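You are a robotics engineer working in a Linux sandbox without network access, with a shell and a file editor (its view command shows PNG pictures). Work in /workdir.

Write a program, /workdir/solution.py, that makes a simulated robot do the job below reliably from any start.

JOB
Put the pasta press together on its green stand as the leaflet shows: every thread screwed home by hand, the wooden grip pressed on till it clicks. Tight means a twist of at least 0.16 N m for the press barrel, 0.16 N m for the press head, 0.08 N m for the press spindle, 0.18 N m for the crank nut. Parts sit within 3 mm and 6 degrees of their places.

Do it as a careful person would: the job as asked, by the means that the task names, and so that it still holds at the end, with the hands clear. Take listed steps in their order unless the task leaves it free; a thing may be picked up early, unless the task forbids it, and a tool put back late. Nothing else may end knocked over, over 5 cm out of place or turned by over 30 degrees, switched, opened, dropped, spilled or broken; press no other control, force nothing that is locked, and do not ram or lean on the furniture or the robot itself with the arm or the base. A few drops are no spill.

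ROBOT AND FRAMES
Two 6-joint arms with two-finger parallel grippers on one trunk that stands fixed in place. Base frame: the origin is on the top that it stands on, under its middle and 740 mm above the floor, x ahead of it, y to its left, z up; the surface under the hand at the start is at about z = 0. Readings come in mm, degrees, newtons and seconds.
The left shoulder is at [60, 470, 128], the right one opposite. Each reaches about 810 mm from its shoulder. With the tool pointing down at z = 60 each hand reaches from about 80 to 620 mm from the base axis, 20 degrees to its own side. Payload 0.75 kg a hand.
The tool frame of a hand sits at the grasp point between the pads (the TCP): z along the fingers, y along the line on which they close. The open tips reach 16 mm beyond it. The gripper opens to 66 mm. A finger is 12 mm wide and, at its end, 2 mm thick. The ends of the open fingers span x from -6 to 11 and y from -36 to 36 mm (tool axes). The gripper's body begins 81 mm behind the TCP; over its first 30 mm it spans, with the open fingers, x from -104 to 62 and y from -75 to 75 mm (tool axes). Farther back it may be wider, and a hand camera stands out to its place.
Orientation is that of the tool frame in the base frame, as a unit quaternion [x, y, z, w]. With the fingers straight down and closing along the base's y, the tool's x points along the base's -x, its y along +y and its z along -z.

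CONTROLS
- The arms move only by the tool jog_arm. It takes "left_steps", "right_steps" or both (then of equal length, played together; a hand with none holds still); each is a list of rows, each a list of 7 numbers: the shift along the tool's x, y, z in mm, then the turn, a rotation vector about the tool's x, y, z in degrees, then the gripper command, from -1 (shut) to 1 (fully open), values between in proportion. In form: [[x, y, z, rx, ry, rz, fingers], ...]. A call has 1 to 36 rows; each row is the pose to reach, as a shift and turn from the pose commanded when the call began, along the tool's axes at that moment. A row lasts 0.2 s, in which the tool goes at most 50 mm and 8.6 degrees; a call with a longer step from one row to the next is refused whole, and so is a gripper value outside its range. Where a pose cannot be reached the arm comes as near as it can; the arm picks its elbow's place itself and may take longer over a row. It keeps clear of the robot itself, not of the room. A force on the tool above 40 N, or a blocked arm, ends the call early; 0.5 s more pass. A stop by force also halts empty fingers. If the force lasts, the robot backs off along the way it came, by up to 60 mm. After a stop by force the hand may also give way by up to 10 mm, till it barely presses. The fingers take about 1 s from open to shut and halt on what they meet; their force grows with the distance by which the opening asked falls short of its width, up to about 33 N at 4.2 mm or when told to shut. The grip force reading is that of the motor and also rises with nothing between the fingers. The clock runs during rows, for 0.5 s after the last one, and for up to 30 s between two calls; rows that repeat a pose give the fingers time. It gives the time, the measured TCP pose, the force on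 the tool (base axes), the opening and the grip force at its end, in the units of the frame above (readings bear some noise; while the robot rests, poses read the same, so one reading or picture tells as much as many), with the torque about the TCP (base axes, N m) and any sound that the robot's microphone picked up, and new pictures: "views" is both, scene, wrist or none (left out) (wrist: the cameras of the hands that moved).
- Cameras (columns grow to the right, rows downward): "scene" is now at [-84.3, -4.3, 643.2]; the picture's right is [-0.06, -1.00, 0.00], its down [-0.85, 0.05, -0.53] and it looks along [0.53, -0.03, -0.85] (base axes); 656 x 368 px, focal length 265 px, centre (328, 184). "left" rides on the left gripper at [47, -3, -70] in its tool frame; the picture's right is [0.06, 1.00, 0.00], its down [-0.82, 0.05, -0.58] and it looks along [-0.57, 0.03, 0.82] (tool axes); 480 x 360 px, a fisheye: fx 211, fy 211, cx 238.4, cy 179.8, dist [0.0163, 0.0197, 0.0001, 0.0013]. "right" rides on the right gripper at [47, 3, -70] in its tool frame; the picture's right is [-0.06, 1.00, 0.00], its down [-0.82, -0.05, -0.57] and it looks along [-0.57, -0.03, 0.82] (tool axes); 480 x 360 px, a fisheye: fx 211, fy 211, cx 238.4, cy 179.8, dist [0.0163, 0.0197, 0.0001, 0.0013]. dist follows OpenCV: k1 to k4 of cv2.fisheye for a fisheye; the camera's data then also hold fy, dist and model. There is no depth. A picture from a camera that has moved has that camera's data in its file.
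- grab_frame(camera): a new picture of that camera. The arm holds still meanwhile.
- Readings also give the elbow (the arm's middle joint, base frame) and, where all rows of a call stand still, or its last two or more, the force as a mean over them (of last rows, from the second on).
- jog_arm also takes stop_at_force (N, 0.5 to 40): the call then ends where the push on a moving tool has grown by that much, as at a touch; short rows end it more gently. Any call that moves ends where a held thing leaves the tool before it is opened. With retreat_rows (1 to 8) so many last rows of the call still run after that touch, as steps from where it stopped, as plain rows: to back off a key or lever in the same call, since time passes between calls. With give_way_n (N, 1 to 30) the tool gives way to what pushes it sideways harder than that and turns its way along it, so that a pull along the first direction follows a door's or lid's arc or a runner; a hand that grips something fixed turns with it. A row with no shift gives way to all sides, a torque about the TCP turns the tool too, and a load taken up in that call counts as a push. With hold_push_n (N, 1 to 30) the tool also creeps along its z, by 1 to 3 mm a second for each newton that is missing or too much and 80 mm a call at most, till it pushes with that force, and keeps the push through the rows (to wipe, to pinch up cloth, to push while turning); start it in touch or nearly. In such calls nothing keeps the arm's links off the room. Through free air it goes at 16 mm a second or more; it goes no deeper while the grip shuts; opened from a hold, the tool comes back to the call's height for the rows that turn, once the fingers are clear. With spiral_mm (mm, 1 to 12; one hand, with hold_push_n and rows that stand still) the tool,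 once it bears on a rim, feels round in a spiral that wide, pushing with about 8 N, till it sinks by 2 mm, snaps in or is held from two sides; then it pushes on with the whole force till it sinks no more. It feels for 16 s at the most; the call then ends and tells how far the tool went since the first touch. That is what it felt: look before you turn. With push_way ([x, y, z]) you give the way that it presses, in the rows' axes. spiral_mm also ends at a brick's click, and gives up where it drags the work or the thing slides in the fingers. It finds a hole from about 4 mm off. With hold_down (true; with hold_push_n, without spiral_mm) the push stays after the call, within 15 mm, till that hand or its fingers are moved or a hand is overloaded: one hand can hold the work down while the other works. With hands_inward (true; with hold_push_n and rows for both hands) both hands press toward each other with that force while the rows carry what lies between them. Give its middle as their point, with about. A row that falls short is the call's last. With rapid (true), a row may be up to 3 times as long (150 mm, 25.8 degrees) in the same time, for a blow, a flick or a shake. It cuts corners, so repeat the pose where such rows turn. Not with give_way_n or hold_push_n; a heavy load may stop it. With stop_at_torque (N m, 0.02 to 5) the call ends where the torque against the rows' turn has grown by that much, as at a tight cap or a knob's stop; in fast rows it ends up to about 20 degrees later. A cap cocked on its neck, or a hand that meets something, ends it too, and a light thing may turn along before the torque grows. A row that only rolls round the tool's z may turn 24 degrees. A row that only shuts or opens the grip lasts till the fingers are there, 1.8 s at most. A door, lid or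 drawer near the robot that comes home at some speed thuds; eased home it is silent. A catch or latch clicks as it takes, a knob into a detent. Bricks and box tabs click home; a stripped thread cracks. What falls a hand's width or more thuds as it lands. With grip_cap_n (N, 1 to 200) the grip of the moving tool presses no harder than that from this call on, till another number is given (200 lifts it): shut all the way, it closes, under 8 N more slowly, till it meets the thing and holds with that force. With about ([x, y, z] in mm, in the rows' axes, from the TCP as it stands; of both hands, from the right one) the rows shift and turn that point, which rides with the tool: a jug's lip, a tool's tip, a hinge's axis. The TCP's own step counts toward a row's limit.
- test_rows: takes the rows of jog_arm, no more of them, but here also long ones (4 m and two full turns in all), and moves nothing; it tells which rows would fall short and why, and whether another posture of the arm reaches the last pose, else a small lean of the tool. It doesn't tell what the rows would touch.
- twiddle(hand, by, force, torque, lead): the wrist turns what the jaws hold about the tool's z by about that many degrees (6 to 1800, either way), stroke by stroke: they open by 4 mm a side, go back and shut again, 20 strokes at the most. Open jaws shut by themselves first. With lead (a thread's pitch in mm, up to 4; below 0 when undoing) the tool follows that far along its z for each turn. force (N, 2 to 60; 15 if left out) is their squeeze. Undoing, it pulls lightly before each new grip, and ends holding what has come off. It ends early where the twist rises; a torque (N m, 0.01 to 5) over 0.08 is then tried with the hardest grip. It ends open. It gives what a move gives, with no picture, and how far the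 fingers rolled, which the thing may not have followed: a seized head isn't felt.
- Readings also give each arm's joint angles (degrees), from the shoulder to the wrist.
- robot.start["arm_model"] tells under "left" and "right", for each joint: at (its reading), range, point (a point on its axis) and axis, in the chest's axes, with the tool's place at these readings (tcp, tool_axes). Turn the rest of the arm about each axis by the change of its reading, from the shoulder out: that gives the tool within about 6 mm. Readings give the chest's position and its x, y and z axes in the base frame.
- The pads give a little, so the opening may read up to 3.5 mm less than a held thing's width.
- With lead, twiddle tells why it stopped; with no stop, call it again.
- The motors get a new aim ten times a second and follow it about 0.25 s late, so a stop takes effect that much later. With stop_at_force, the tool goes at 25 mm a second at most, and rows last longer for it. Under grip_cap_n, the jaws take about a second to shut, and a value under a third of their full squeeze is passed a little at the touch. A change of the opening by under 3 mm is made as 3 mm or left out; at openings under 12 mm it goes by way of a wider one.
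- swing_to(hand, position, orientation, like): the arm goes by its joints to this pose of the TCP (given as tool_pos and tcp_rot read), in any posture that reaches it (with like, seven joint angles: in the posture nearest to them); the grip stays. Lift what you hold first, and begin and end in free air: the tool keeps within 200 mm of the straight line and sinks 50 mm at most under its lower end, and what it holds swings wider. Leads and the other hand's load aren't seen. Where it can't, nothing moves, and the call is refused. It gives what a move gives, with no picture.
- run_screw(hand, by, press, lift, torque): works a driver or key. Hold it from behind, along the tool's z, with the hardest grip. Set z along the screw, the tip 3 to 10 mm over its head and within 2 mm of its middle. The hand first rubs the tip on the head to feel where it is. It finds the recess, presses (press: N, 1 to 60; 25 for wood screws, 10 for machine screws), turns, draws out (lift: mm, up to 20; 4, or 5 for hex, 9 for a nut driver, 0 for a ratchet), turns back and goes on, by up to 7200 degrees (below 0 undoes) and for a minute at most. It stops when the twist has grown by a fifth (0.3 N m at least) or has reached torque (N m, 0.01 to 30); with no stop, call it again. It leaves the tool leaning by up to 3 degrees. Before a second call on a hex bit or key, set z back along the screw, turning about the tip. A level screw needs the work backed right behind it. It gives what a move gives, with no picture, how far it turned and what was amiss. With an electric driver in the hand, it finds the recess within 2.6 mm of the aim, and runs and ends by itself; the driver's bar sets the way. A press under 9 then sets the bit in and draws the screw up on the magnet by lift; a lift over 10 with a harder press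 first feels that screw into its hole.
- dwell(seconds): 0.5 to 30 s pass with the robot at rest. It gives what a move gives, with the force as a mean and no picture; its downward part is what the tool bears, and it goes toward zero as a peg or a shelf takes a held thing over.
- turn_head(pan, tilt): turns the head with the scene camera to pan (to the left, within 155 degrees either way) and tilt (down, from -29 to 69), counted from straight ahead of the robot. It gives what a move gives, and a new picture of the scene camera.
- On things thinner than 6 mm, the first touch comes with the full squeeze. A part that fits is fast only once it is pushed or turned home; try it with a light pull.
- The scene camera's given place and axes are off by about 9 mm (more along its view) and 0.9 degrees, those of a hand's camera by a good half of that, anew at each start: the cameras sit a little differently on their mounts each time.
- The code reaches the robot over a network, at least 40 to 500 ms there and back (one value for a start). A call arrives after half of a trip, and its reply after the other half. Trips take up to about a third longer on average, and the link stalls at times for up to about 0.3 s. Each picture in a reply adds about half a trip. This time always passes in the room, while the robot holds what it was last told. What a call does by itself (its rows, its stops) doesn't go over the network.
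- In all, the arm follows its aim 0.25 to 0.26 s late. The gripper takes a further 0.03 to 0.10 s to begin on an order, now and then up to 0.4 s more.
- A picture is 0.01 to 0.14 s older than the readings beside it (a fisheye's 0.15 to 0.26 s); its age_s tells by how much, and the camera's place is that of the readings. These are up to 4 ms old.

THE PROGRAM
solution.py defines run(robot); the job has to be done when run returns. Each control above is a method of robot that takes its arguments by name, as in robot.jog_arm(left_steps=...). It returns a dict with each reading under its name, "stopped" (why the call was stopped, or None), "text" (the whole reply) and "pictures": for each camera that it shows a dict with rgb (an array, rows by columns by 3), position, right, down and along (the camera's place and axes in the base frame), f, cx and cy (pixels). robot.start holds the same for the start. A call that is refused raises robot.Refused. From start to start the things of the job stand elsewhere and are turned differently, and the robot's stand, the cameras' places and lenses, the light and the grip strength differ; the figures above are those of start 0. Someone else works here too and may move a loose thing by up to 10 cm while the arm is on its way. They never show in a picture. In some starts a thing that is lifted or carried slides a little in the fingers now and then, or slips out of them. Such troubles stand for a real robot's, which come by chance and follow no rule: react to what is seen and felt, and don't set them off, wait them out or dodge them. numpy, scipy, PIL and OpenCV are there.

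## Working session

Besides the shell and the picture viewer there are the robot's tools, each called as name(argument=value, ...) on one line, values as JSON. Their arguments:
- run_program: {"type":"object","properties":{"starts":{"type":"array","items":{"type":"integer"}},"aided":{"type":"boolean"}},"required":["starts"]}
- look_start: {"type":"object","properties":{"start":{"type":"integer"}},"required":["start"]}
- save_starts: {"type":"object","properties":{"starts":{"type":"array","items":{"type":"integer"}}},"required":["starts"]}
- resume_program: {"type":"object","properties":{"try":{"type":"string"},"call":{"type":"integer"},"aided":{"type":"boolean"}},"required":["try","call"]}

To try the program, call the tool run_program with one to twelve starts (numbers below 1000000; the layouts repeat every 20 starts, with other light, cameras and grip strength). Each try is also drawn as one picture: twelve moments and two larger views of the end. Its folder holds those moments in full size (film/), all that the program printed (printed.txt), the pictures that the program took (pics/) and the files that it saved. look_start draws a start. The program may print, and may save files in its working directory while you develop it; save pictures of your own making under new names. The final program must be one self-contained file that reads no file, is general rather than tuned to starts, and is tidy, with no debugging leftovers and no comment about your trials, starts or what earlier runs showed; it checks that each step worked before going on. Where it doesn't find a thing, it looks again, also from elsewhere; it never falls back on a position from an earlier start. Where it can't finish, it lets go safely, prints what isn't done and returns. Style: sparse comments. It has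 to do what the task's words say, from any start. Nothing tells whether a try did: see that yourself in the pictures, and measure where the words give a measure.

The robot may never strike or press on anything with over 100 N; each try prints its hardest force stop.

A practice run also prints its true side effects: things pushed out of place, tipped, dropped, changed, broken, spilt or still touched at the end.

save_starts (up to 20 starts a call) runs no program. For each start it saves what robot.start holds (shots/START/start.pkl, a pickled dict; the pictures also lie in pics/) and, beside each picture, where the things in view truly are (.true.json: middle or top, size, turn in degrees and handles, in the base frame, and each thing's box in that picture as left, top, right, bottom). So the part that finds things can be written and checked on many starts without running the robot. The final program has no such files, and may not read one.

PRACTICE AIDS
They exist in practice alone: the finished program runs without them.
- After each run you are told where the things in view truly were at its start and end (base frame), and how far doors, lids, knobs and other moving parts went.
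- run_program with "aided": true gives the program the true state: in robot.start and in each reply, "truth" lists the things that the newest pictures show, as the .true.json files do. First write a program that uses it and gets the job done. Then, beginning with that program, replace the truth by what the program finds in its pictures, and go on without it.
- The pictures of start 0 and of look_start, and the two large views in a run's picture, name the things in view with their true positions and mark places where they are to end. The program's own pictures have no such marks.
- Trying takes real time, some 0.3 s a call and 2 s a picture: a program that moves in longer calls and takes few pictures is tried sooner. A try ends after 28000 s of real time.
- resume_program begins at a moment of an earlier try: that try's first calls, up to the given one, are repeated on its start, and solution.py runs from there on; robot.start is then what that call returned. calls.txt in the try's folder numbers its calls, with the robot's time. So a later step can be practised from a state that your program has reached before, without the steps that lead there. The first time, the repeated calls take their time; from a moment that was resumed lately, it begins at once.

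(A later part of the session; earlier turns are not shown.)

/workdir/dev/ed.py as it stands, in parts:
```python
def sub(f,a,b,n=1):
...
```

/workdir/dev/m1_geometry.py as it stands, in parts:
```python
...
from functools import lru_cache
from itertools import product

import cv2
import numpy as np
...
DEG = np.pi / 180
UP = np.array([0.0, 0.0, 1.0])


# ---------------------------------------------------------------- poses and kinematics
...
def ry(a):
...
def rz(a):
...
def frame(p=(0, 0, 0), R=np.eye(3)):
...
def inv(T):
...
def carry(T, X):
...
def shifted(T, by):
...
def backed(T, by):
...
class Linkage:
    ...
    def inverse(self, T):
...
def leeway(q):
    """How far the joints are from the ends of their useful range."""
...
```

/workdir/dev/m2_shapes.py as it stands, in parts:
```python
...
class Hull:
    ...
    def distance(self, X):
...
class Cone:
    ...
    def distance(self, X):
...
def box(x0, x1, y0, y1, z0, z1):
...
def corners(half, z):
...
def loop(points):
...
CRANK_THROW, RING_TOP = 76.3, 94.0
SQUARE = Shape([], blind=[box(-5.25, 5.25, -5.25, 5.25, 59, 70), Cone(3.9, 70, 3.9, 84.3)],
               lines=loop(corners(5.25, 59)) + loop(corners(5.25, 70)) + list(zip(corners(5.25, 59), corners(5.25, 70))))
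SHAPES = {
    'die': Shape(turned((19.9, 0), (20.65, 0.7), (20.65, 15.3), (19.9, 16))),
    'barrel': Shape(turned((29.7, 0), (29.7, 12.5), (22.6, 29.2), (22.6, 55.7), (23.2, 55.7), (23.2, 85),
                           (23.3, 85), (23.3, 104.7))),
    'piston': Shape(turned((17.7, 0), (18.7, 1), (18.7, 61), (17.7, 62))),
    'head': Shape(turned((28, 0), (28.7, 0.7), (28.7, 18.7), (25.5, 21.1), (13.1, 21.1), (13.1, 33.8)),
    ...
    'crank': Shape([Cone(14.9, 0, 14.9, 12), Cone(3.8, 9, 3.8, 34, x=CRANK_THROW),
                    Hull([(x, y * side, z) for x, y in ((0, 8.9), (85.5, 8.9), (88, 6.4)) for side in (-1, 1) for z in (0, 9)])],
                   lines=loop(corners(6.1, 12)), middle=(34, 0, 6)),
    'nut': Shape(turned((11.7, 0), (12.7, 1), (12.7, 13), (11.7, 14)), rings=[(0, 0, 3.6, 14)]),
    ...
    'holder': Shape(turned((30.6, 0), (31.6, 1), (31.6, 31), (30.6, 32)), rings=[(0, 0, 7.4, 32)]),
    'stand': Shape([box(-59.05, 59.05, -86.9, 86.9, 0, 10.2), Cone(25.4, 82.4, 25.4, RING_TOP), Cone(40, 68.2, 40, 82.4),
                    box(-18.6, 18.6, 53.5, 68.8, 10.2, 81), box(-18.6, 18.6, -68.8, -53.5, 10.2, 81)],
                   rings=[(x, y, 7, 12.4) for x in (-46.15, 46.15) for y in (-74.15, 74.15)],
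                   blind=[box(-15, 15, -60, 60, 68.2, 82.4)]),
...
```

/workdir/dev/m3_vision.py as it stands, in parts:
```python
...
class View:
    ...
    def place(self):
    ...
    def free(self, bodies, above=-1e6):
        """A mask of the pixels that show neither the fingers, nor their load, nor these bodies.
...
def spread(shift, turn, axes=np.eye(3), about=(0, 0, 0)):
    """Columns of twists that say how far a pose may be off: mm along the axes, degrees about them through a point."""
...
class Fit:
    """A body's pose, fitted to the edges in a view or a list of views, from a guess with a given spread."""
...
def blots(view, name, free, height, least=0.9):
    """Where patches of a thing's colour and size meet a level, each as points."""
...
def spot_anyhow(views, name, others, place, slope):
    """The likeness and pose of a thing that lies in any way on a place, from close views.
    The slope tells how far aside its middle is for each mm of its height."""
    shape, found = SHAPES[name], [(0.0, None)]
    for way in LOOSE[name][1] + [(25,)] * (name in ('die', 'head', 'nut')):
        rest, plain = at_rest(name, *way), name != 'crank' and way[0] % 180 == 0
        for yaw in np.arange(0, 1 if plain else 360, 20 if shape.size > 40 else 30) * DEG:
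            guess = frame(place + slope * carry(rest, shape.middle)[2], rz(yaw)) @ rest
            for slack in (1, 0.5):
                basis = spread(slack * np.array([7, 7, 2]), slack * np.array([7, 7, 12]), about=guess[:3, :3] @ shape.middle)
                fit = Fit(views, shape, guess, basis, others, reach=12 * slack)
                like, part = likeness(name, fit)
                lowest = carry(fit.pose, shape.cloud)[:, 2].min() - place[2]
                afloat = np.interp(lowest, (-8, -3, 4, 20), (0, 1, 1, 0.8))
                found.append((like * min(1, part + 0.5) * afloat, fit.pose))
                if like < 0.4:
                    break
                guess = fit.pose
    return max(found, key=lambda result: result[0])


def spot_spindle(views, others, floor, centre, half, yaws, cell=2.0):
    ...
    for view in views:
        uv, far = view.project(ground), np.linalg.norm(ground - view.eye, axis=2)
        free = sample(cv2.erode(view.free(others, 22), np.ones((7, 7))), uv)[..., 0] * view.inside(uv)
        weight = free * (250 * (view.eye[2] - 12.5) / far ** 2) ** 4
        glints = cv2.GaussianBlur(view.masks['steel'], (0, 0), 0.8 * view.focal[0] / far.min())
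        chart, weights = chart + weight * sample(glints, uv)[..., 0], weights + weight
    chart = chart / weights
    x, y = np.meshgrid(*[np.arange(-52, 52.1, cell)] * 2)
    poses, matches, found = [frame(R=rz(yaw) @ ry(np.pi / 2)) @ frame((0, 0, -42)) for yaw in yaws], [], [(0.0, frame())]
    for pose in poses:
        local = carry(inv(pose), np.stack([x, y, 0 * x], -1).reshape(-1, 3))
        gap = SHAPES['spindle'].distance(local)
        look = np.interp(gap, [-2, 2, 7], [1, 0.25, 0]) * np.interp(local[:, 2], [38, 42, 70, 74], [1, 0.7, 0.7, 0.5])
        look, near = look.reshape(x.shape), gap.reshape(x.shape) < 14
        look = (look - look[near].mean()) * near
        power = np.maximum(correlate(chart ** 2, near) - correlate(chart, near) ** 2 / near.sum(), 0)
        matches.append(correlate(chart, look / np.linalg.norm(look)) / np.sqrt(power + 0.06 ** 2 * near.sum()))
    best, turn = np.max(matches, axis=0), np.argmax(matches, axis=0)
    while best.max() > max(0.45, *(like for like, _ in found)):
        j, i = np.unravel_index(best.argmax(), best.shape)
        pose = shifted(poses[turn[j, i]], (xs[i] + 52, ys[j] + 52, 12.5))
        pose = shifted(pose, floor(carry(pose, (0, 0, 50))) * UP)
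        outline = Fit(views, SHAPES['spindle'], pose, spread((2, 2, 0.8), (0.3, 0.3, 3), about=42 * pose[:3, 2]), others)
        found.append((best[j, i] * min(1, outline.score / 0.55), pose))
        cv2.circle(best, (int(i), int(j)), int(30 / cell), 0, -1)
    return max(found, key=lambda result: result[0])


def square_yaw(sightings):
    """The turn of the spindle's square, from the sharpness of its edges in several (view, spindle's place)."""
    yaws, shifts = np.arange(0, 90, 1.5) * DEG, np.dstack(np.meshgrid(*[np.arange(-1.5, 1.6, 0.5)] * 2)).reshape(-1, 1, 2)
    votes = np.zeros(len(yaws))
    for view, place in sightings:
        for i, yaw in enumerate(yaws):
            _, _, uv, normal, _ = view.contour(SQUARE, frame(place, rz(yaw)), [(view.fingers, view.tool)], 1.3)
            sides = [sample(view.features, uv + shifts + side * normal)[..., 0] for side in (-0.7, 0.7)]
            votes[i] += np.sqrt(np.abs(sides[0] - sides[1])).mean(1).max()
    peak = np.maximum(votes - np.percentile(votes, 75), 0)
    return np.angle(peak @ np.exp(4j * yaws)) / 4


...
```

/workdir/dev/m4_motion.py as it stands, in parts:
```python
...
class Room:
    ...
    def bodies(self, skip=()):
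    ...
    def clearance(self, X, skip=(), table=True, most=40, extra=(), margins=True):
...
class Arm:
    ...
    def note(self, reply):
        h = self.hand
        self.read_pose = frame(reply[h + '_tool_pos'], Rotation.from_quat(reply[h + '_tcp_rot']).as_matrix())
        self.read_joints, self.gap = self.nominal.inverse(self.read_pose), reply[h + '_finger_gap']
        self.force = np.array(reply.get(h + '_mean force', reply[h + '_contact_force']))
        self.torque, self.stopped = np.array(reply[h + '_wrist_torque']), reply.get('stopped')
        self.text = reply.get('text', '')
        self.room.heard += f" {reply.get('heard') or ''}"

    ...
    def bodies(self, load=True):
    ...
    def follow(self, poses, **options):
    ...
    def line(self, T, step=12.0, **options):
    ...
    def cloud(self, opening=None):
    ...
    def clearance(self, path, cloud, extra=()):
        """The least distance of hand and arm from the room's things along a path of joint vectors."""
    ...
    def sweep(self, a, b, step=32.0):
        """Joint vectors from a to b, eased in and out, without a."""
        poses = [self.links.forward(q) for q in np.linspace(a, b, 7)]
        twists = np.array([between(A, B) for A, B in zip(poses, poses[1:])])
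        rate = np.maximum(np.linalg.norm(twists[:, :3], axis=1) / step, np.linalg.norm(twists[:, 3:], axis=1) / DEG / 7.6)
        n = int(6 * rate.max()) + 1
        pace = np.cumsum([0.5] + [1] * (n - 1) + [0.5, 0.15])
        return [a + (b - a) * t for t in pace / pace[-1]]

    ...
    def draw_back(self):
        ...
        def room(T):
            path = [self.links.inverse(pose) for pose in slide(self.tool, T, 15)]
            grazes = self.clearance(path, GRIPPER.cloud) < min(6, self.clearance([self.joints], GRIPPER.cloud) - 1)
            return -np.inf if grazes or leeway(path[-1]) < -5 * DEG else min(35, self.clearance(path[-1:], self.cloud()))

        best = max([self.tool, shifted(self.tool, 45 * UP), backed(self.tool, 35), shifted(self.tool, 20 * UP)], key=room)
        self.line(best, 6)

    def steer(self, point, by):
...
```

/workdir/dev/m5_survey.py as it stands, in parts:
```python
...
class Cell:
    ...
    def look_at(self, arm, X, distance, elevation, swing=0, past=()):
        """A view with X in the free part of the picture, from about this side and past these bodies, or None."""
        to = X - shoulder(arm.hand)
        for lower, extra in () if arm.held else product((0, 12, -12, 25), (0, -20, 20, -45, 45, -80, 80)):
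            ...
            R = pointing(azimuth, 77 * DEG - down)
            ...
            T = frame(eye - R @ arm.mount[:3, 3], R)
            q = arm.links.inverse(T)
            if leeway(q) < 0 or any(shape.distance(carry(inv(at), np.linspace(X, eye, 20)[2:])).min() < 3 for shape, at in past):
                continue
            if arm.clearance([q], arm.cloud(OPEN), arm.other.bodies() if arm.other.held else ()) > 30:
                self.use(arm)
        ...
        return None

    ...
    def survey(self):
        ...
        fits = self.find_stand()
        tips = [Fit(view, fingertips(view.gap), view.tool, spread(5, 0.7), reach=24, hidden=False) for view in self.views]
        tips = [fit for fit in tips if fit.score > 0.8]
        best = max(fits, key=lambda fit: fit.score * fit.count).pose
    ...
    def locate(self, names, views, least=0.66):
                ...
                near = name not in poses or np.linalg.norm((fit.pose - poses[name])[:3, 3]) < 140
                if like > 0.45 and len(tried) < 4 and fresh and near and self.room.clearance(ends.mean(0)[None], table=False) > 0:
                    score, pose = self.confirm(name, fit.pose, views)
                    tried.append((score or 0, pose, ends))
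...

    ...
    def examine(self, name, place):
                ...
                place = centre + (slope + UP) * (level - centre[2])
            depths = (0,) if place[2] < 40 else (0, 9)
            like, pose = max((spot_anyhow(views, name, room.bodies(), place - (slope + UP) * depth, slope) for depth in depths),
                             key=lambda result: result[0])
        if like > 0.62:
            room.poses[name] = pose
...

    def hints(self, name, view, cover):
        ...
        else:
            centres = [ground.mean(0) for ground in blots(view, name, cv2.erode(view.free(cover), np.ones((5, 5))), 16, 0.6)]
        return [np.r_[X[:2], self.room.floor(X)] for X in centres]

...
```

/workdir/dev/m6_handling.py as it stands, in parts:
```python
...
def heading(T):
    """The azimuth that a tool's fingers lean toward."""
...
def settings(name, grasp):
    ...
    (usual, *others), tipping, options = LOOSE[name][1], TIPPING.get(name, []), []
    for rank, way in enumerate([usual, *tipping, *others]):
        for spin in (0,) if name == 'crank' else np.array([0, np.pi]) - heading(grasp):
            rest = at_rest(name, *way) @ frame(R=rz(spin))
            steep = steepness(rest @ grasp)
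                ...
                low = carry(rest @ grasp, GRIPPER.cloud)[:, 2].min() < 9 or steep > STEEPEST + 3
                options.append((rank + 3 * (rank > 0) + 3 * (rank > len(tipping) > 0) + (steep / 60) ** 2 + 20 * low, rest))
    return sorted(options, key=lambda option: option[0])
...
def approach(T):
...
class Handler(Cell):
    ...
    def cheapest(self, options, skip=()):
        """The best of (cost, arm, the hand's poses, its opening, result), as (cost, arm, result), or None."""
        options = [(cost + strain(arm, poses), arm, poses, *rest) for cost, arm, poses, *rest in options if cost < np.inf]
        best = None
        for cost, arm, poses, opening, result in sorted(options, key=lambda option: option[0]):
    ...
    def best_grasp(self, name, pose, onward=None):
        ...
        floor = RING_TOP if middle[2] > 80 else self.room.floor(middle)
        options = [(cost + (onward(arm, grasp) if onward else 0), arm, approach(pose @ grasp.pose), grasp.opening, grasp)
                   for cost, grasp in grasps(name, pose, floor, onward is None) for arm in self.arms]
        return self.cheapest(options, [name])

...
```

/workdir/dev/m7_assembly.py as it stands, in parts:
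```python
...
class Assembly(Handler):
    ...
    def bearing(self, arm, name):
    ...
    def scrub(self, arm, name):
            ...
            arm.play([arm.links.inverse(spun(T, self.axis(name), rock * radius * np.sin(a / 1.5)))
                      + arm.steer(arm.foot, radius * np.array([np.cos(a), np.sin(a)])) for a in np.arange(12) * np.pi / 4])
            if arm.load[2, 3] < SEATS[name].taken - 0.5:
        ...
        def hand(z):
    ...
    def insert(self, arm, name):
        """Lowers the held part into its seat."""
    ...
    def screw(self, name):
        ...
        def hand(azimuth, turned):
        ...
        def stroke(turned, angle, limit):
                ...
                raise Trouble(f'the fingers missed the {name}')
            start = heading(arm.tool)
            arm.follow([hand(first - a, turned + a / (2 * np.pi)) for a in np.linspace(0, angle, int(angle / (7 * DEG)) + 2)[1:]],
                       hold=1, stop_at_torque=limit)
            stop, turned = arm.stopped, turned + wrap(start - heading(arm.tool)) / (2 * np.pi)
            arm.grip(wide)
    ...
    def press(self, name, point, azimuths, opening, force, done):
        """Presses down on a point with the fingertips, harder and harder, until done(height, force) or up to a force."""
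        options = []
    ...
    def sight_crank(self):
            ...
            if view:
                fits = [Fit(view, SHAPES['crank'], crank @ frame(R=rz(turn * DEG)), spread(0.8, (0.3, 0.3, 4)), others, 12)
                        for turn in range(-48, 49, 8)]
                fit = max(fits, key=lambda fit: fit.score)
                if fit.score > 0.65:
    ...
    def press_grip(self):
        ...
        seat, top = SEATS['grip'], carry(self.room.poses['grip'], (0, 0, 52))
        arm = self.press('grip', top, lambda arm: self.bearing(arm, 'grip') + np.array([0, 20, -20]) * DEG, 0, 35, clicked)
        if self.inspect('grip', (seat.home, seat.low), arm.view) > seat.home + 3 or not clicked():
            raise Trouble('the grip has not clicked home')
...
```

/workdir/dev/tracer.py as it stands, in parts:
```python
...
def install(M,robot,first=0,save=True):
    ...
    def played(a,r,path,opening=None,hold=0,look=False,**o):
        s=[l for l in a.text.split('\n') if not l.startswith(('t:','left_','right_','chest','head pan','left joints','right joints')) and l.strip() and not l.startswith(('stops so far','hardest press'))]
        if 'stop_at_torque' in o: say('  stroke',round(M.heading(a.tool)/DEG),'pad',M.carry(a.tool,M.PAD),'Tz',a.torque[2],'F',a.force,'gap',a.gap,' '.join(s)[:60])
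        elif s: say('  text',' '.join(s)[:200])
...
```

```bash
cd /workdir/dev; mkdir -p old/g && cp m*.py old/g/; cat > /tmp/e1.py <<'EOF'
from ed import *
f='m2_shapes.py'
sub(f,"""               lines=loop(corners(5.25, 59)) + loop(corners(5.25, 70)) + list(zip(corners(5.25, 59), corners(5.25, 70))))""",
"""               lines=[*loop(corners(5.25, 59)), *loop(corners(5.25, 70)), *zip(corners(5.25, 59), corners(5.25, 70))])""")
sub(f,"""Hull([(x, y * side, z) for x, y in ((0, 8.9), (85.5, 8.9), (88, 6.4)) for side in (-1, 1) for z in (0, 9)])],""",
"""Hull([(x, y * side, z) for x, y in ((0, 8.9), (85.5, 8.9), (88, 6.4))
                          for side in (-1, 1) for z in (0, 9)])],""")
sub(f,"""Cone(25.4, 82.4, 25.4, RING_TOP), Cone(40, 68.2, 40, 82.4),
                    box(-18.6, 18.6, 53.5, 68.8, 10.2, 81), box(-18.6, 18.6, -68.8, -53.5, 10.2, 81)],""",
"""Cone(25.4, 82.4, 25.4, RING_TOP),
                    Cone(40, 68.2, 40, 82.4), box(-18.6, 18.6, 53.5, 68.8, 10.2, 81),
                    box(-18.6, 18.6, -68.8, -53.5, 10.2, 81)],""")
f='m3_vision.py'
sub(f,"""                basis = spread(slack * np.array([7, 7, 2]), slack * np.array([7, 7, 12]), about=guess[:3, :3] @ shape.middle)""",
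"""                basis = slack * spread((7, 7, 2), (7, 7, 12), about=guess[:3, :3] @ shape.middle)""")
sub(f,"""    poses, matches, found = [frame(R=rz(yaw) @ ry(np.pi / 2)) @ frame((0, 0, -42)) for yaw in yaws], [], [(0.0, frame())]
""","""    poses = [frame(R=rz(yaw) @ ry(np.pi / 2)) @ frame((0, 0, -42)) for yaw in yaws]
    matches, found = [], [(0.0, frame())]
""")
sub(f,"""        outline = Fit(views, SHAPES['spindle'], pose, spread((2, 2, 0.8), (0.3, 0.3, 3), about=42 * pose[:3, 2]), others)
""","""        basis = spread((2, 2, 0.8), (0.3, 0.3, 3), about=42 * pose[:3, 2])
        outline = Fit(views, SHAPES['spindle'], pose, basis, others)
""")
sub(f,"""    yaws, shifts = np.arange(0, 90, 1.5) * DEG, np.dstack(np.meshgrid(*[np.arange(-1.5, 1.6, 0.5)] * 2)).reshape(-1, 1, 2)
""","""    yaws = np.arange(0, 90, 1.5) * DEG
    shifts = np.dstack(np.meshgrid(*[np.arange(-1.5, 1.6, 0.5)] * 2)).reshape(-1, 1, 2)
""")
f='m4_motion.py'
sub(f,"""        rate = np.maximum(np.linalg.norm(twists[:, :3], axis=1) / step, np.linalg.norm(twists[:, 3:], axis=1) / DEG / 7.6)
""","""        rate = np.linalg.norm(twists.reshape(-1, 2, 3), axis=2) / [step, 7.6 * DEG]
""")
sub(f,"""            return -np.inf if grazes or leeway(path[-1]) < -5 * DEG else min(35, self.clearance(path[-1:], self.cloud()))

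        best = max([self.tool, shifted(self.tool, 45 * UP), backed(self.tool, 35), shifted(self.tool, 20 * UP)], key=room)
        self.line(best, 6)
""","""            if grazes or leeway(path[-1]) < -5 * DEG:
                return -np.inf
            return min(35, self.clearance(path[-1:], self.cloud()))

        here = self.tool
        self.line(max([here, shifted(here, 45 * UP), backed(here, 35), shifted(here, 20 * UP)], key=room), 6)
""")
sub(f,"""        self.torque, self.stopped = np.array(reply[h + '_wrist_torque']), reply.get('stopped')
        self.text = reply.get('text', '')
""","""        self.stopped, self.text = reply.get('stopped'), reply.get('text', '')
""")
sub('tracer.py',"a.torque[2]","L.last[a.hand+'_wrist_torque'][2]")
f='m5_survey.py'
sub(f,"""            q = arm.links.inverse(T)
            if leeway(q) < 0 or any(shape.distance(carry(inv(at), np.linspace(X, eye, 20)[2:])).min() < 3 for shape, at in past):
""","""            q, sight = arm.links.inverse(T), np.linspace(X, eye, 20)[2:]
            if leeway(q) < 0 or any(shape.distance(carry(inv(at), sight)).min() < 3 for shape, at in past):
""")
sub(f,"""reach=24, hidden=False) for view in self.views]""","""reach=24, hidden=False)
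                for view in self.views]""")
sub(f,"""                if like > 0.45 and len(tried) < 4 and fresh and near and self.room.clearance(ends.mean(0)[None], table=False) > 0:
""","""                vacant = self.room.clearance(ends.mean(0)[None], table=False) > 0
                if like > 0.45 and len(tried) < 4 and fresh and near and vacant:
""")
sub(f,"""            depths = (0,) if place[2] < 40 else (0, 9)
            like, pose = max((spot_anyhow(views, name, room.bodies(), place - (slope + UP) * depth, slope) for depth in depths),
                             key=lambda result: result[0])
""","""            places = [place] if place[2] < 40 else [place, place - 9 * (slope + UP)]
            like, pose = max((spot_anyhow(views, name, room.bodies(), X, slope) for X in places), key=first)
""")
sub(f,"""            centres = [ground.mean(0) for ground in blots(view, name, cv2.erode(view.free(cover), np.ones((5, 5))), 16, 0.6)]
""","""            free = cv2.erode(view.free(cover), np.ones((5, 5)))
            centres = [ground.mean(0) for ground in blots(view, name, free, 16, 0.6)]
""")
f='m6_handling.py'
sub(f,"""    for rank, way in enumerate([usual, *tipping, *others]):
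""","""    for rank, way in enumerate([usual, *tipping, *others]):
        odd = rank + 3 * (rank > 0) + 3 * (rank > len(tipping) > 0)
""")
sub(f,"options.append((rank + 3 * (rank > 0) + 3 * (rank > len(tipping) > 0) + (steep / 60) ** 2 + 20 * low, rest))","options.append((odd + (steep / 60) ** 2 + 20 * low, rest))")
sub(f,"""arm, poses, *rest) for cost, arm, poses, *rest in options if cost < np.inf]""","""arm, poses, *rest)
                   for cost, arm, poses, *rest in options if cost < np.inf]""")
sub(f,"""        options = [(cost + (onward(arm, grasp) if onward else 0), arm, approach(pose @ grasp.pose), grasp.opening, grasp)
                   for cost, grasp in grasps(name, pose, floor, onward is None) for arm in self.arms]
""","""        options = [(cost + (onward(arm, way) if onward else 0), arm, approach(pose @ way.pose), way.opening, way)
                   for cost, way in grasps(name, pose, floor, onward is None) for arm in self.arms]
""")
f='m7_assembly.py'
sub(f,"""np.array([np.cos(a), np.sin(a)])) for a in np.arange(12) * np.pi / 4])""","""rz(a)[:, 0]) for a in np.arange(12) * np.pi / 4])""")
sub(f,"""            start = heading(arm.tool)
            arm.follow([hand(first - a, turned + a / (2 * np.pi)) for a in np.linspace(0, angle, int(angle / (7 * DEG)) + 2)[1:]],
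                       hold=1, stop_at_torque=limit)
""","""            start, angles = heading(arm.tool), np.linspace(0, angle, int(angle / (7 * DEG)) + 2)[1:]
            arm.follow([hand(first - a, turned + a / (2 * np.pi)) for a in angles], hold=1, stop_at_torque=limit)
""")
sub(f,'''"""Presses down on a point with the fingertips, harder and harder, until done(height, force) or up to a force."""''','''"""Presses a point down with the fingertips, ever harder, until done(height, force) or up to a force."""''')
sub(f,"""                fits = [Fit(view, SHAPES['crank'], crank @ frame(R=rz(turn * DEG)), spread(0.8, (0.3, 0.3, 4)), others, 12)
                        for turn in range(-48, 49, 8)]
""","""                fits = [Fit(view, SHAPES['crank'], crank @ frame(R=rz(turn)), spread(0.8, (0.3, 0.3, 4)), others, 12)
                        for turn in np.arange(-48, 49, 8) * DEG]
""")
sub(f,"""        arm = self.press('grip', top, lambda arm: self.bearing(arm, 'grip') + np.array([0, 20, -20]) * DEG, 0, 35, clicked)
""","""        swings = np.array([0, 20, -20]) * DEG
        arm = self.press('grip', top, lambda arm: self.bearing(arm, 'grip') + swings, 0, 35, clicked)
""")
sub('m5_survey.py',"for X in places), key=first)","for X in places), key=by_score)")
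import re
for f in ('m3_vision.py','m5_survey.py','m6_handling.py','m7_assembly.py'):
    s=open(f).read()
    s=re.sub(r"key=lambda (result|option|t): \1\[0\]","key=by_score",s); open(f,'w').write(s)
sub('m1_geometry.py',"from itertools import product\n","from itertools import product\nfrom operator import itemgetter\n")
sub('m1_geometry.py',"UP = np.array([0.0, 0.0, 1.0])\n","UP = np.array([0.0, 0.0, 1.0])\nby_score = itemgetter(0)\n")
EOF
PYTHONPATH=. python3 /tmp/e1.py; awk 'length>120{print FILENAME":"FNR": "$0}' m[1-7]*.py; for f in m[1-7]*.py; do diff old/g/$f $f; done | grep -c '^>' ; grep -n by_score m*.py; python3 - <<'EOF'
import sys; sys.path.insert(0,'/workdir/dev')
from m7_assembly import *
a=0.5*spread((7,7,2),(7,7,12),about=(1,2,3)); b=spread(0.5*np.array([7,7,2]),0.5*np.array([7,7,12]),about=(1,2,3)); print(np.abs(a-b).max())
EOF
python3 t44.py | tail -2; python3 t45.py; cp full.py ../solution.py; cat full.py
```

```text
52
m1_geometry.py:15:by_score = itemgetter(0)
m3_vision.py:310:    return max(found, key=by_score)
m3_vision.py:350:    return max(found, key=by_score)
m5_survey.py:150:            score, pose, _ = max(tried, key=by_score, default=(0, None, None))
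m5_survey.py:180:            like, pose = max((spot_anyhow(views, name, room.bodies(), X, slope) for X in places), key=by_score)
m6_handling.py:85:    return sorted(options, key=by_score)
m6_handling.py:144:        for cost, arm, poses, opening, result in sorted(options, key=by_score):
m6_handling.py:239:                    best = min(best, (cost + (then[0] if then else 6 + odd), pose), key=by_score)
0.0
(np.float64(1.932230168152234), 'right', 50, 58.6, array([304.9, -28. , 101.6]))
(np.float64(2.628868909570298), 'right', 50, 58.6, array([304.8, -29. , 101.6]))
grasp 13.1 left 170 4 [np.float64(13.0), np.float64(29.7), np.float64(33.3), np.float64(34.3)]
 -> [267.2 189.8  15.5] 166 60 8.9 s
grasp 9.2 left 120 46 [np.float64(7.6), np.float64(13.6), np.float64(24.9), np.float64(33.5), np.float64(34.5)]
 -> [252.4 204.2  14. ] 72 -120 0.3 s
import sys; sys.path.insert(0, '/workdir/dev')
import m7_assembly as M, tracer as T

def run(robot):
    M.run(T.install(M, robot))
```

run_program(starts=[169,170,171,172,173,174,175,176,177,178,179,180], aided=true)

```text
start 169: the program ran to its end; ended at 1325 s after 552 calls; force stops 0; side effects: none; picture: runs/064_start169/film.png
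truly, at the start (base frame, mm): spaghetti die middle [413.0, 121.0, 8.0], turned -66.0 degrees; blue piston middle [327.0, 252.0, 31.0], turned 19.0 degrees; press crank middle [224.0, -106.0, 17.0], turned -31.0 degrees; press barrel middle [398.0, 354.0, 27.0], turned -122.0 degrees; press head middle [180.0, 298.0, 17.0], turned -81.0 degrees; press spindle middle [146.0, 122.0, 13.0], turned -136.0 degrees; crank nut middle [288.0, -214.0, 7.0], turned 107.0 degrees; wooden crank grip middle [185.0, 32.0, 12.0], turned 124.0 degrees; spindle holder middle [370.0, -70.0, 16.0], turned -90.0 degrees; pasta press leaflet middle [582.0, 53.0, 133.0], turned -87.0 degrees
truly, at the end (base frame, mm): press crank middle [335.0, 70.0, 246.0], turned -15.0 degrees; press barrel middle [300.0, 80.0, 136.0], turned 121.0 degrees; press head middle [300.0, 80.0, 194.0], turned 161.0 degrees; press spindle middle [300.0, 80.0, 212.0], turned -104.0 degrees; crank nut middle [300.0, 80.0, 248.0], turned -121.0 degrees; wooden crank grip middle [373.0, 60.0, 267.0], turned -133.0 degrees; spindle holder middle [370.0, -70.0, 16.0], turned -90.0 degrees
[crank hung] [nut hung] The pasta press is put together.

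start 170: the program ran to its end; ended at 1631 s after 641 calls; force stops 0; side effects: none; picture: runs/064_start170/film.png
truly, at the start (base frame, mm): spaghetti die middle [257.0, 251.0, 8.0], turned -59.0 degrees; blue piston middle [228.0, 103.0, 31.0], turned -38.0 degrees; press crank middle [131.0, -120.0, 17.0], turned 97.0 degrees; press barrel middle [104.0, 220.0, 27.0], turned -160.0 degrees; press head middle [436.0, 272.0, 17.0], turned -60.0 degrees; press spindle middle [474.0, 22.0, 13.0], turned 84.0 degrees; crank nut middle [451.0, 149.0, 7.0], turned 123.0 degrees; wooden crank grip middle [391.0, -183.0, 12.0], turned 117.0 degrees; pasta press leaflet middle [645.0, 74.0, 133.0], turned -89.0 degrees
truly, at the end (base frame, mm): press crank middle [358.0, 44.0, 246.0], turned -78.0 degrees; press barrel middle [350.0, 80.0, 136.0], turned -8.0 degrees; press head middle [350.0, 80.0, 194.0], turned -81.0 degrees; press spindle middle [350.0, 80.0, 212.0], turned 103.0 degrees; crank nut middle [350.0, 80.0, 248.0], turned -158.0 degrees; wooden crank grip middle [366.0, 6.0, 267.0], turned -111.0 degrees
[25 refit: the die is not where it was] [135 play: the piston slipped out of the fingers] [142 found piston t1] [148 play: the piston has slid far in the fingers] [149 play: the piston slipped out of the fingers] [170 found piston t90] [414 play: the crank slipped out of the fingers] [425 found crank t2] [crank hung] [grip hung] The pasta press is put together.

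start 171: the program ran to its end; ended at 1356 s after 635 calls; force stops 0; side effects: none; picture: runs/064_start171/film.png
truly, at the start (base frame, mm): spaghetti die middle [182.0, 326.0, 8.0], turned -134.0 degrees; blue piston middle [350.0, 166.0, 31.0], turned 125.0 degrees; press crank middle [141.0, 75.0, 17.0], turned -60.0 degrees; press barrel middle [186.0, 214.0, 27.0], turned 90.0 degrees; press head middle [422.0, 27.0, 17.0], turned -37.0 degrees; press spindle middle [358.0, 269.0, 13.0], turned -131.0 degrees; crank nut middle [231.0, -122.0, 7.0], turned 42.0 degrees; wooden crank grip middle [351.0, -223.0, 12.0], turned 141.0 degrees; spindle holder middle [370.0, -120.0, 16.0], turned -90.0 degrees; pasta press leaflet middle [586.0, 62.0, 133.0], turned -93.0 degrees
truly, at the end (base frame, mm): press crank middle [307.0, -6.0, 246.0], turned -79.0 degrees; press barrel middle [300.0, 30.0, 136.0], turned -31.0 degrees; press head middle [300.0, 30.0, 194.0], turned 20.0 degrees; press spindle middle [300.0, 30.0, 212.0], turned -78.0 degrees; crank nut middle [300.0, 30.0, 248.0], turned 56.0 degrees; wooden crank grip middle [314.0, -45.0, 267.0], turned -134.0 degrees; spindle holder middle [370.0, -120.0, 16.0], turned -90.0 degrees
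[piston hung] [spindle hung] [crank hung] [crank hung] [crank hung] [crank hung] [crank hung] [crank hung] [crank hung] [crank hung] [crank hung] The pasta press is put together.

start 172: the program ran to its end; ended at 1380 s after 584 calls; force stops 0; side effects: none; picture: runs/064_start172/film.png
truly, at the start (base frame, mm): spaghetti die middle [425.0, 201.0, 8.0], turned 12.0 degrees; blue piston middle [431.0, 76.0, 31.0], turned 0.0 degrees; press crank middle [310.0, -228.0, 17.0], turned -79.0 degrees; press barrel middle [360.0, 354.0, 27.0], turned 71.0 degrees; press head middle [154.0, 35.0, 17.0], turned 176.0 degrees; press spindle middle [168.0, 212.0, 13.0], turned 126.0 degrees; crank nut middle [482.0, -41.0, 7.0], turned 66.0 degrees; wooden crank grip middle [222.0, -112.0, 12.0], turned -63.0 degrees; spindle holder middle [370.0, -70.0, 16.0], turned -90.0 degrees; pasta press leaflet middle [615.0, 62.0, 133.0], turned -89.0 degrees
truly, at the end (base frame, mm): press crank middle [324.0, 53.0, 246.0], turned -49.0 degrees; press barrel middle [300.0, 80.0, 136.0], turned -16.0 degrees; press head middle [300.0, 80.0, 194.0], turned -167.0 degrees; press spindle middle [300.0, 80.0, 212.0], turned -48.0 degrees; crank nut middle [300.0, 80.0, 248.0], turned 73.0 degrees; wooden crank grip middle [350.0, 23.0, 267.0], turned -107.0 degrees; spindle holder middle [370.0, -70.0, 16.0], turned -90.0 degrees
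[piston hung] [crank hung] [grip hung] The pasta press is put together.

start 173: the program ran to its end; ended at 1558 s after 765 calls; force stops 0; side effects: none; picture: runs/064_start173/film.png
truly, at the start (base frame, mm): spaghetti die middle [315.0, 231.0, 8.0], turned 102.0 degrees; blue piston middle [413.0, 117.0, 31.0], turned -52.0 degrees; press crank middle [268.0, -269.0, 17.0], turned -172.0 degrees; press barrel middle [428.0, 1.0, 27.0], turned -59.0 degrees; press head middle [184.0, 26.0, 17.0], turned 180.0 degrees; press spindle middle [442.0, -109.0, 13.0], turned 144.0 degrees; crank nut middle [455.0, -289.0, 7.0], turned 5.0 degrees; wooden crank grip middle [124.0, -93.0, 12.0], turned -2.0 degrees; spindle holder middle [370.0, -170.0, 16.0], turned -90.0 degrees; pasta press leaflet middle [608.0, -39.0, 133.0], turned -92.0 degrees
truly, at the end (base frame, mm): press crank middle [290.0, 15.0, 246.0], turned 105.0 degrees; press barrel middle [300.0, -20.0, 136.0], turned 0.0 degrees; press head middle [300.0, -20.0, 194.0], turned -152.0 degrees; press spindle middle [300.0, -20.0, 212.0], turned 16.0 degrees; crank nut middle [300.0, -20.0, 248.0], turned 62.0 degrees; wooden crank grip middle [280.0, 53.0, 267.0], turned -157.0 degrees; spindle holder middle [370.0, -170.0, 16.0], turned -90.0 degrees
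[crank hung] [crank hung] [crank hung] [crank hung] [crank hung] [crank hung] [crank hung] [crank hung] [crank hung] [crank hung] [crank hung] [crank hung] [crank hung] [crank hung] [crank hung] [crank hung] [498 insert: the crank does not go into its seat] [509 refit: the crank is not where it was] [crank hung] [crank hung] [crank hung] [crank hung] [crank hung] [nut hung] [grip hung] The pasta press is put together.

start 174: the program ran to its end; ended at 1385 s after 598 calls; force stops 0; side effects: none; picture: runs/064_start174/film.png
truly, at the start (base frame, mm): spaghetti die middle [244.0, 242.0, 8.0], turned -169.0 degrees; blue piston middle [65.0, 61.0, 31.0], turned -93.0 degrees; press crank middle [146.0, -41.0, 17.0], turned 145.0 degrees; press barrel middle [248.0, 324.0, 27.0], turned 180.0 degrees; press head middle [349.0, 221.0, 17.0], turned -87.0 degrees; press spindle middle [166.0, 66.0, 13.0], turned -147.0 degrees; crank nut middle [402.0, -187.0, 7.0], turned 160.0 degrees; wooden crank grip middle [424.0, -240.0, 12.0], turned -1.0 degrees; spindle holder middle [370.0, -120.0, 16.0], turned -90.0 degrees; pasta press leaflet middle [605.0, 61.0, 133.0], turned -89.0 degrees
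truly, at the end (base frame, mm): press crank middle [316.0, -3.0, 246.0], turned -64.0 degrees; press barrel middle [300.0, 30.0, 136.0], turned -23.0 degrees; press head middle [300.0, 30.0, 194.0], turned -139.0 degrees; press spindle middle [300.0, 30.0, 212.0], turned -63.0 degrees; crank nut middle [300.0, 30.0, 248.0], turned 85.0 degrees; wooden crank grip middle [333.0, -38.0, 267.0], turned -109.0 degrees; spindle holder middle [370.0, -120.0, 16.0], turned -90.0 degrees
[67 play: the barrel slipped out of the fingers] [74 found barrel t94] [crank hung] [crank hung] [crank hung] [nut hung] [grip hung] The pasta press is put together.

start 175: the program ran to its end; ended at 1457 s after 605 calls; force stops 0; side effects: none; picture: runs/064_start175/film.png
truly, at the start (base frame, mm): spaghetti die middle [430.0, 111.0, 8.0], turned 112.0 degrees; blue piston middle [118.0, 223.0, 31.0], turned -95.0 degrees; press crank middle [134.0, -123.0, 17.0], turned 54.0 degrees; press barrel middle [349.0, 445.0, 27.0], turned 103.0 degrees; press head middle [153.0, 82.0, 17.0], turned 153.0 degrees; press spindle middle [237.0, 304.0, 13.0], turned -76.0 degrees; crank nut middle [41.0, 88.0, 7.0], turned -79.0 degrees; wooden crank grip middle [405.0, -219.0, 12.0], turned -5.0 degrees; spindle holder middle [370.0, -20.0, 16.0], turned -90.0 degrees; pasta press leaflet middle [578.0, 133.0, 133.0], turned -92.0 degrees
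truly, at the end (base frame, mm): press crank middle [324.0, 103.0, 246.0], turned -48.0 degrees; press barrel middle [300.0, 130.0, 136.0], turned -106.0 degrees; press head middle [300.0, 130.0, 194.0], turned 160.0 degrees; press spindle middle [300.0, 130.0, 212.0], turned 133.0 degrees; crank nut middle [300.0, 130.0, 248.0], turned 50.0 degrees; wooden crank grip middle [351.0, 73.0, 267.0], turned -107.0 degrees
[136 refit: the piston is not where it was] [piston hung] [spindle hung] [grip hung] The pasta press is put together.

start 176: the program ran to its end; ended at 1384 s after 570 calls; force stops 0; side effects: none; picture: runs/064_start176/film.png
truly, at the start (base frame, mm): spaghetti die middle [185.0, 126.0, 8.0], turned -51.0 degrees; blue piston middle [334.0, 158.0, 31.0], turned 129.0 degrees; press crank middle [103.0, -225.0, 17.0], turned -76.0 degrees; press barrel middle [135.0, -50.0, 27.0], turned 119.0 degrees; press head middle [273.0, 234.0, 17.0], turned 2.0 degrees; press spindle middle [247.0, -256.0, 13.0], turned -157.0 degrees; crank nut middle [442.0, -32.0, 7.0], turned -48.0 degrees; wooden crank grip middle [235.0, -166.0, 12.0], turned 165.0 degrees; spindle holder middle [370.0, -170.0, 16.0], turned -90.0 degrees; pasta press leaflet middle [600.0, -120.0, 133.0], turned -94.0 degrees
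truly, at the end (base frame, mm): press crank middle [311.0, -55.0, 246.0], turned -73.0 degrees; press barrel middle [300.0, -20.0, 136.0], turned 119.0 degrees; press head middle [300.0, -20.0, 194.0], turned 31.0 degrees; press spindle middle [300.0, -20.0, 212.0], turned 17.0 degrees; crank nut middle [300.0, -20.0, 248.0], turned -89.0 degrees; wooden crank grip middle [322.0, -92.0, 267.0], turned -104.0 degrees; spindle holder middle [370.0, -170.0, 16.0], turned -90.0 degrees
[die hung] [147 refit: the piston is not where it was] [piston hung] [crank hung] [grip hung] The pasta press is put together.

start 177: the program ran to its end; ended at 1221 s after 559 calls; force stops 0; side effects: none; picture: runs/064_start177/film.png
truly, at the start (base frame, mm): spaghetti die middle [126.0, -28.0, 8.0], turned 75.0 degrees; blue piston middle [217.0, 324.0, 31.0], turned -149.0 degrees; press crank middle [213.0, -205.0, 17.0], turned -76.0 degrees; press barrel middle [340.0, 248.0, 27.0], turned -142.0 degrees; press head middle [105.0, 156.0, 17.0], turned -30.0 degrees; press spindle middle [263.0, -355.0, 13.0], turned 143.0 degrees; crank nut middle [185.0, -11.0, 7.0], turned 69.0 degrees; wooden crank grip middle [407.0, -294.0, 12.0], turned 169.0 degrees; spindle holder middle [370.0, -120.0, 16.0], turned -90.0 degrees; pasta press leaflet middle [541.0, 85.0, 133.0], turned -91.0 degrees
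truly, at the end (base frame, mm): press crank middle [325.0, 4.0, 246.0], turned -46.0 degrees; press barrel middle [300.0, 30.0, 136.0], turned -14.0 degrees; press head middle [300.0, 30.0, 194.0], turned -38.0 degrees; press spindle middle [300.0, 30.0, 212.0], turned 45.0 degrees; crank nut middle [300.0, 30.0, 248.0], turned 35.0 degrees; wooden crank grip middle [352.0, -25.0, 267.0], turned -128.0 degrees; spindle holder middle [370.0, -120.0, 16.0], turned -90.0 degrees
[119 refit: the piston is not where it was] [crank hung] [grip hung] The pasta press is put together.

start 178: the program ran to its end; ended at 1438 s after 599 calls; force stops 1, the hardest at 49 N; side effects: none; picture: runs/064_start178/film.png
truly, at the start (base frame, mm): spaghetti die middle [292.0, 173.0, 8.0], turned -112.0 degrees; blue piston middle [151.0, 231.0, 31.0], turned -161.0 degrees; press crank middle [221.0, 79.0, 17.0], turned 155.0 degrees; press barrel middle [289.0, 284.0, 27.0], turned 17.0 degrees; press head middle [241.0, -23.0, 17.0], turned 117.0 degrees; press spindle middle [261.0, -297.0, 13.0], turned -6.0 degrees; crank nut middle [365.0, 139.0, 7.0], turned -134.0 degrees; wooden crank grip middle [495.0, -172.0, 12.0], turned 175.0 degrees; spindle holder middle [420.0, -170.0, 16.0], turned -90.0 degrees; pasta press leaflet middle [646.0, -60.0, 133.0], turned -87.0 degrees
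truly, at the end (base frame, mm): press crank middle [379.0, 2.0, 246.0], turned 38.0 degrees; press barrel middle [350.0, -20.0, 136.0], turned -14.0 degrees; press head middle [350.0, -20.0, 194.0], turned 133.0 degrees; press spindle middle [350.0, -20.0, 212.0], turned 38.0 degrees; crank nut middle [350.0, -20.0, 248.0], turned -39.0 degrees; wooden crank grip middle [410.0, 26.0, 267.0], turned 153.0 degrees; spindle holder middle [420.0, -170.0, 16.0], turned -90.0 degrees
[piston hung] [167 play: the head slipped out of the fingers] [175 found head t1] [258 play: the spindle slipped out of the fingers] [265 found spindle t90] [spindle hung] [crank hung] The pasta press is put together.

start 179: the program ran to its end; ended at 1400 s after 641 calls; force stops 0; side effects: none; picture: runs/064_start179/film.png
truly, at the start (base frame, mm): spaghetti die middle [278.0, 111.0, 8.0], turned 75.0 degrees; blue piston middle [193.0, -75.0, 31.0], turned -20.0 degrees; press crank middle [465.0, 22.0, 17.0], turned 112.0 degrees; press barrel middle [431.0, 154.0, 27.0], turned -76.0 degrees; press head middle [158.0, 153.0, 17.0], turned -108.0 degrees; press spindle middle [426.0, -98.0, 12.0], turned -19.0 degrees; crank nut middle [234.0, -308.0, 7.0], turned 57.0 degrees; wooden crank grip middle [216.0, -153.0, 12.0], turned 68.0 degrees; spindle holder middle [420.0, -170.0, 16.0], turned -90.0 degrees; pasta press leaflet middle [623.0, 25.0, 133.0], turned -93.0 degrees
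truly, at the end (base frame, mm): press crank middle [350.0, 16.0, 246.0], turned 90.0 degrees; press barrel middle [350.0, -20.0, 136.0], turned -22.0 degrees; press head middle [350.0, -20.0, 194.0], turned -126.0 degrees; press spindle middle [350.0, -20.0, 212.0], turned 93.0 degrees; crank nut middle [350.0, -20.0, 248.0], turned -67.0 degrees; wooden crank grip middle [350.0, 56.0, 267.0], turned -70.0 degrees; spindle holder middle [420.0, -171.0, 16.0], turned -91.0 degrees
[piston hung] [spindle hung] [crank hung] [586 pick: something is in the way of the grip] [grip hung] The pasta press is put together.

start 180: the program ran to its end; ended at 1406 s after 679 calls; force stops 0; side effects: none; picture: runs/064_start180/film.png
truly, at the start (base frame, mm): spaghetti die middle [434.0, 326.0, 8.0], turned 26.0 degrees; blue piston middle [279.0, 239.0, 31.0], turned -145.0 degrees; press crank middle [485.0, -53.0, 17.0], turned -72.0 degrees; press barrel middle [202.0, 147.0, 27.0], turned 4.0 degrees; press head middle [200.0, -122.0, 17.0], turned 103.0 degrees; press spindle middle [467.0, 89.0, 13.0], turned -24.0 degrees; crank nut middle [429.0, -314.0, 7.0], turned 126.0 degrees; wooden crank grip middle [187.0, -266.0, 12.0], turned 170.0 degrees; spindle holder middle [420.0, -170.0, 16.0], turned -90.0 degrees; pasta press leaflet middle [641.0, -103.0, 133.0], turned -88.0 degrees
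truly, at the end (base frame, mm): press crank middle [347.0, 16.0, 246.0], turned 95.0 degrees; press barrel middle [350.0, -20.0, 136.0], turned -104.0 degrees; press head middle [350.0, -20.0, 194.0], turned 122.0 degrees; press spindle middle [350.0, -20.0, 212.0], turned 5.0 degrees; crank nut middle [350.0, -20.0, 248.0], turned 6.0 degrees; wooden crank grip middle [344.0, 56.0, 267.0], turned -114.0 degrees; spindle holder middle [420.0, -170.0, 16.0], turned -90.0 degrees
[266 pick: something is in the way of the spindle] [crank hung] [crank hung] [crank hung] [crank hung] [crank hung] [nut hung] [nut hung] [nut hung] [grip hung] The pasta press is put together.
```

```bash
cd /workdir
python3 dev/turns.py 064 2>&1 | cut -c1-200; grep -H "  text" runs/064_*/trace.txt | grep -v "heard\|snap" | cut -c1-260 | head -20
```

```text
064_start169 barrel 0/0 (0.07 -0.07* -0.39* -0.04*) | head 0/0 (0.03 -0.32* -0.34* -0.13*) | spindle 1/1 (0.03 -0.17* -0.15* -0.17*) | nut -14/-13 (0.16 -0.23* -0.21* 0.01*)
064_start170 barrel 0/0 (0.03 -0.3* -0.19* -0.07*) | head 0/0 (0.08 -0.31* -0.36* -0.18*) | spindle 3/0 (0.05 -0.15* -0.17* -0.17*) | nut 1/1 (0.15 -0.21* -0.2* 0.04*)
064_start171 barrel 0/0 (0.11 -0.29* -0.16* -0.02*) | head 0/0 (0.05 -0.34* -0.32* -0.36*) | spindle 0/-3 (0.05 -0.15* -0.17* -0.22*) | nut -8/-8 (0.08 0.01* -0.19* 0.26)
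064_start172 barrel 0/0 (0.1 -0.24* -0.19* -0.1*) | head 0/0 (0.06 -0.31* -0.17* -0.14*) | spindle 5/1 (0.08 -0.17* -0.21* -0.18*) | nut -9/-9 (0.19 -0.15* -0.05* 0.13)
064_start173 barrel 0/0 (0.16 -0.27* -0.38* -0.01*) | head 1/1 (0.09 -0.26* -0.35* -0.09*) | spindle 0/0 (0.09 -0.18* -0.19* -0.17*) | nut -24/-24 (0.11 -0.21* -0.12* -0.04)
064_start174 barrel 0/0 (0.09 -0.05* -0.34* -0.09*) | head 0/0 (0.06 -0.37* -0.15* -0.16*) | spindle 0/0 (0.04 -0.17* -0.21* -0.21*) | nut -20/-19 (0.13 -0.22* -0.2* -0.04*)
064_start175 barrel -3/-3 (0.09 -0.28* -0.09* -0.02*) | head 0/0 (0.08 -0.16* -0.31* -0.05*) | spindle 0/1 (0.07 -0.16* -0.15* -0.18*) | nut -10/-10 (0.1 -0.21* -0.18* 0.44)
064_start176 barrel 0/0 (0.11 -0.3* -0.14* -0.15*) | head 0/0 (0.07 -0.26* -0.34* -0.17*) | spindle 3/1 (0.07 -0.19* -0.17* -0.21*) | nut -12/-12 (0.07 -0.07* -0.18* -0.23*)
064_start177 barrel 1/1 (0.06 -0.19* -0.35* -0.16*) | head 1/1 (0.09 -0.24* -0.26* -0.32*) | spindle 5/4 (0.03 -0.15* -0.11* -0.21*) | nut -6/-7 (0.09 -0.19* -0.16* 0.21)
064_start178 barrel -1/-1 (0.09 -0.28* -0.28* 0.07*) | head 0/0 (0.1 -0.31* -0.06* 0.01*) | spindle 2/0 (0.1 -0.15* -0.23* -0.2*) | nut -1/-1 (0.09 0.0* -0.19* 0.13)
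064_start179 barrel 1/1 (0.08 -0.3* -0.35* -0.04*) | head 0/0 (0.12 -0.29* -0.29* -0.11*) | spindle 3/3 (0.1 -0.19* -0.19* -0.23*) | nut -30/-30 (0.12 -0.18* -0.21* 0.39)
064_start180 barrel -2/-2 (0.08 -0.24* -0.28* -0.34*) | head 0/0 (0.12 -0.16* -0.35* -0.16*) | spindle 5/1 (0.09 -0.1* -0.22* 0.19) | nut -126/-126 (0.27 -0.15* -0.09* -0.11*)
runs/064_start178/trace.txt:291 686s   text stopped in row 12 (right hand): the force on the tool passed its limit at 49 N (the readings are from after the stop); the commanded pose is now the measured one
```

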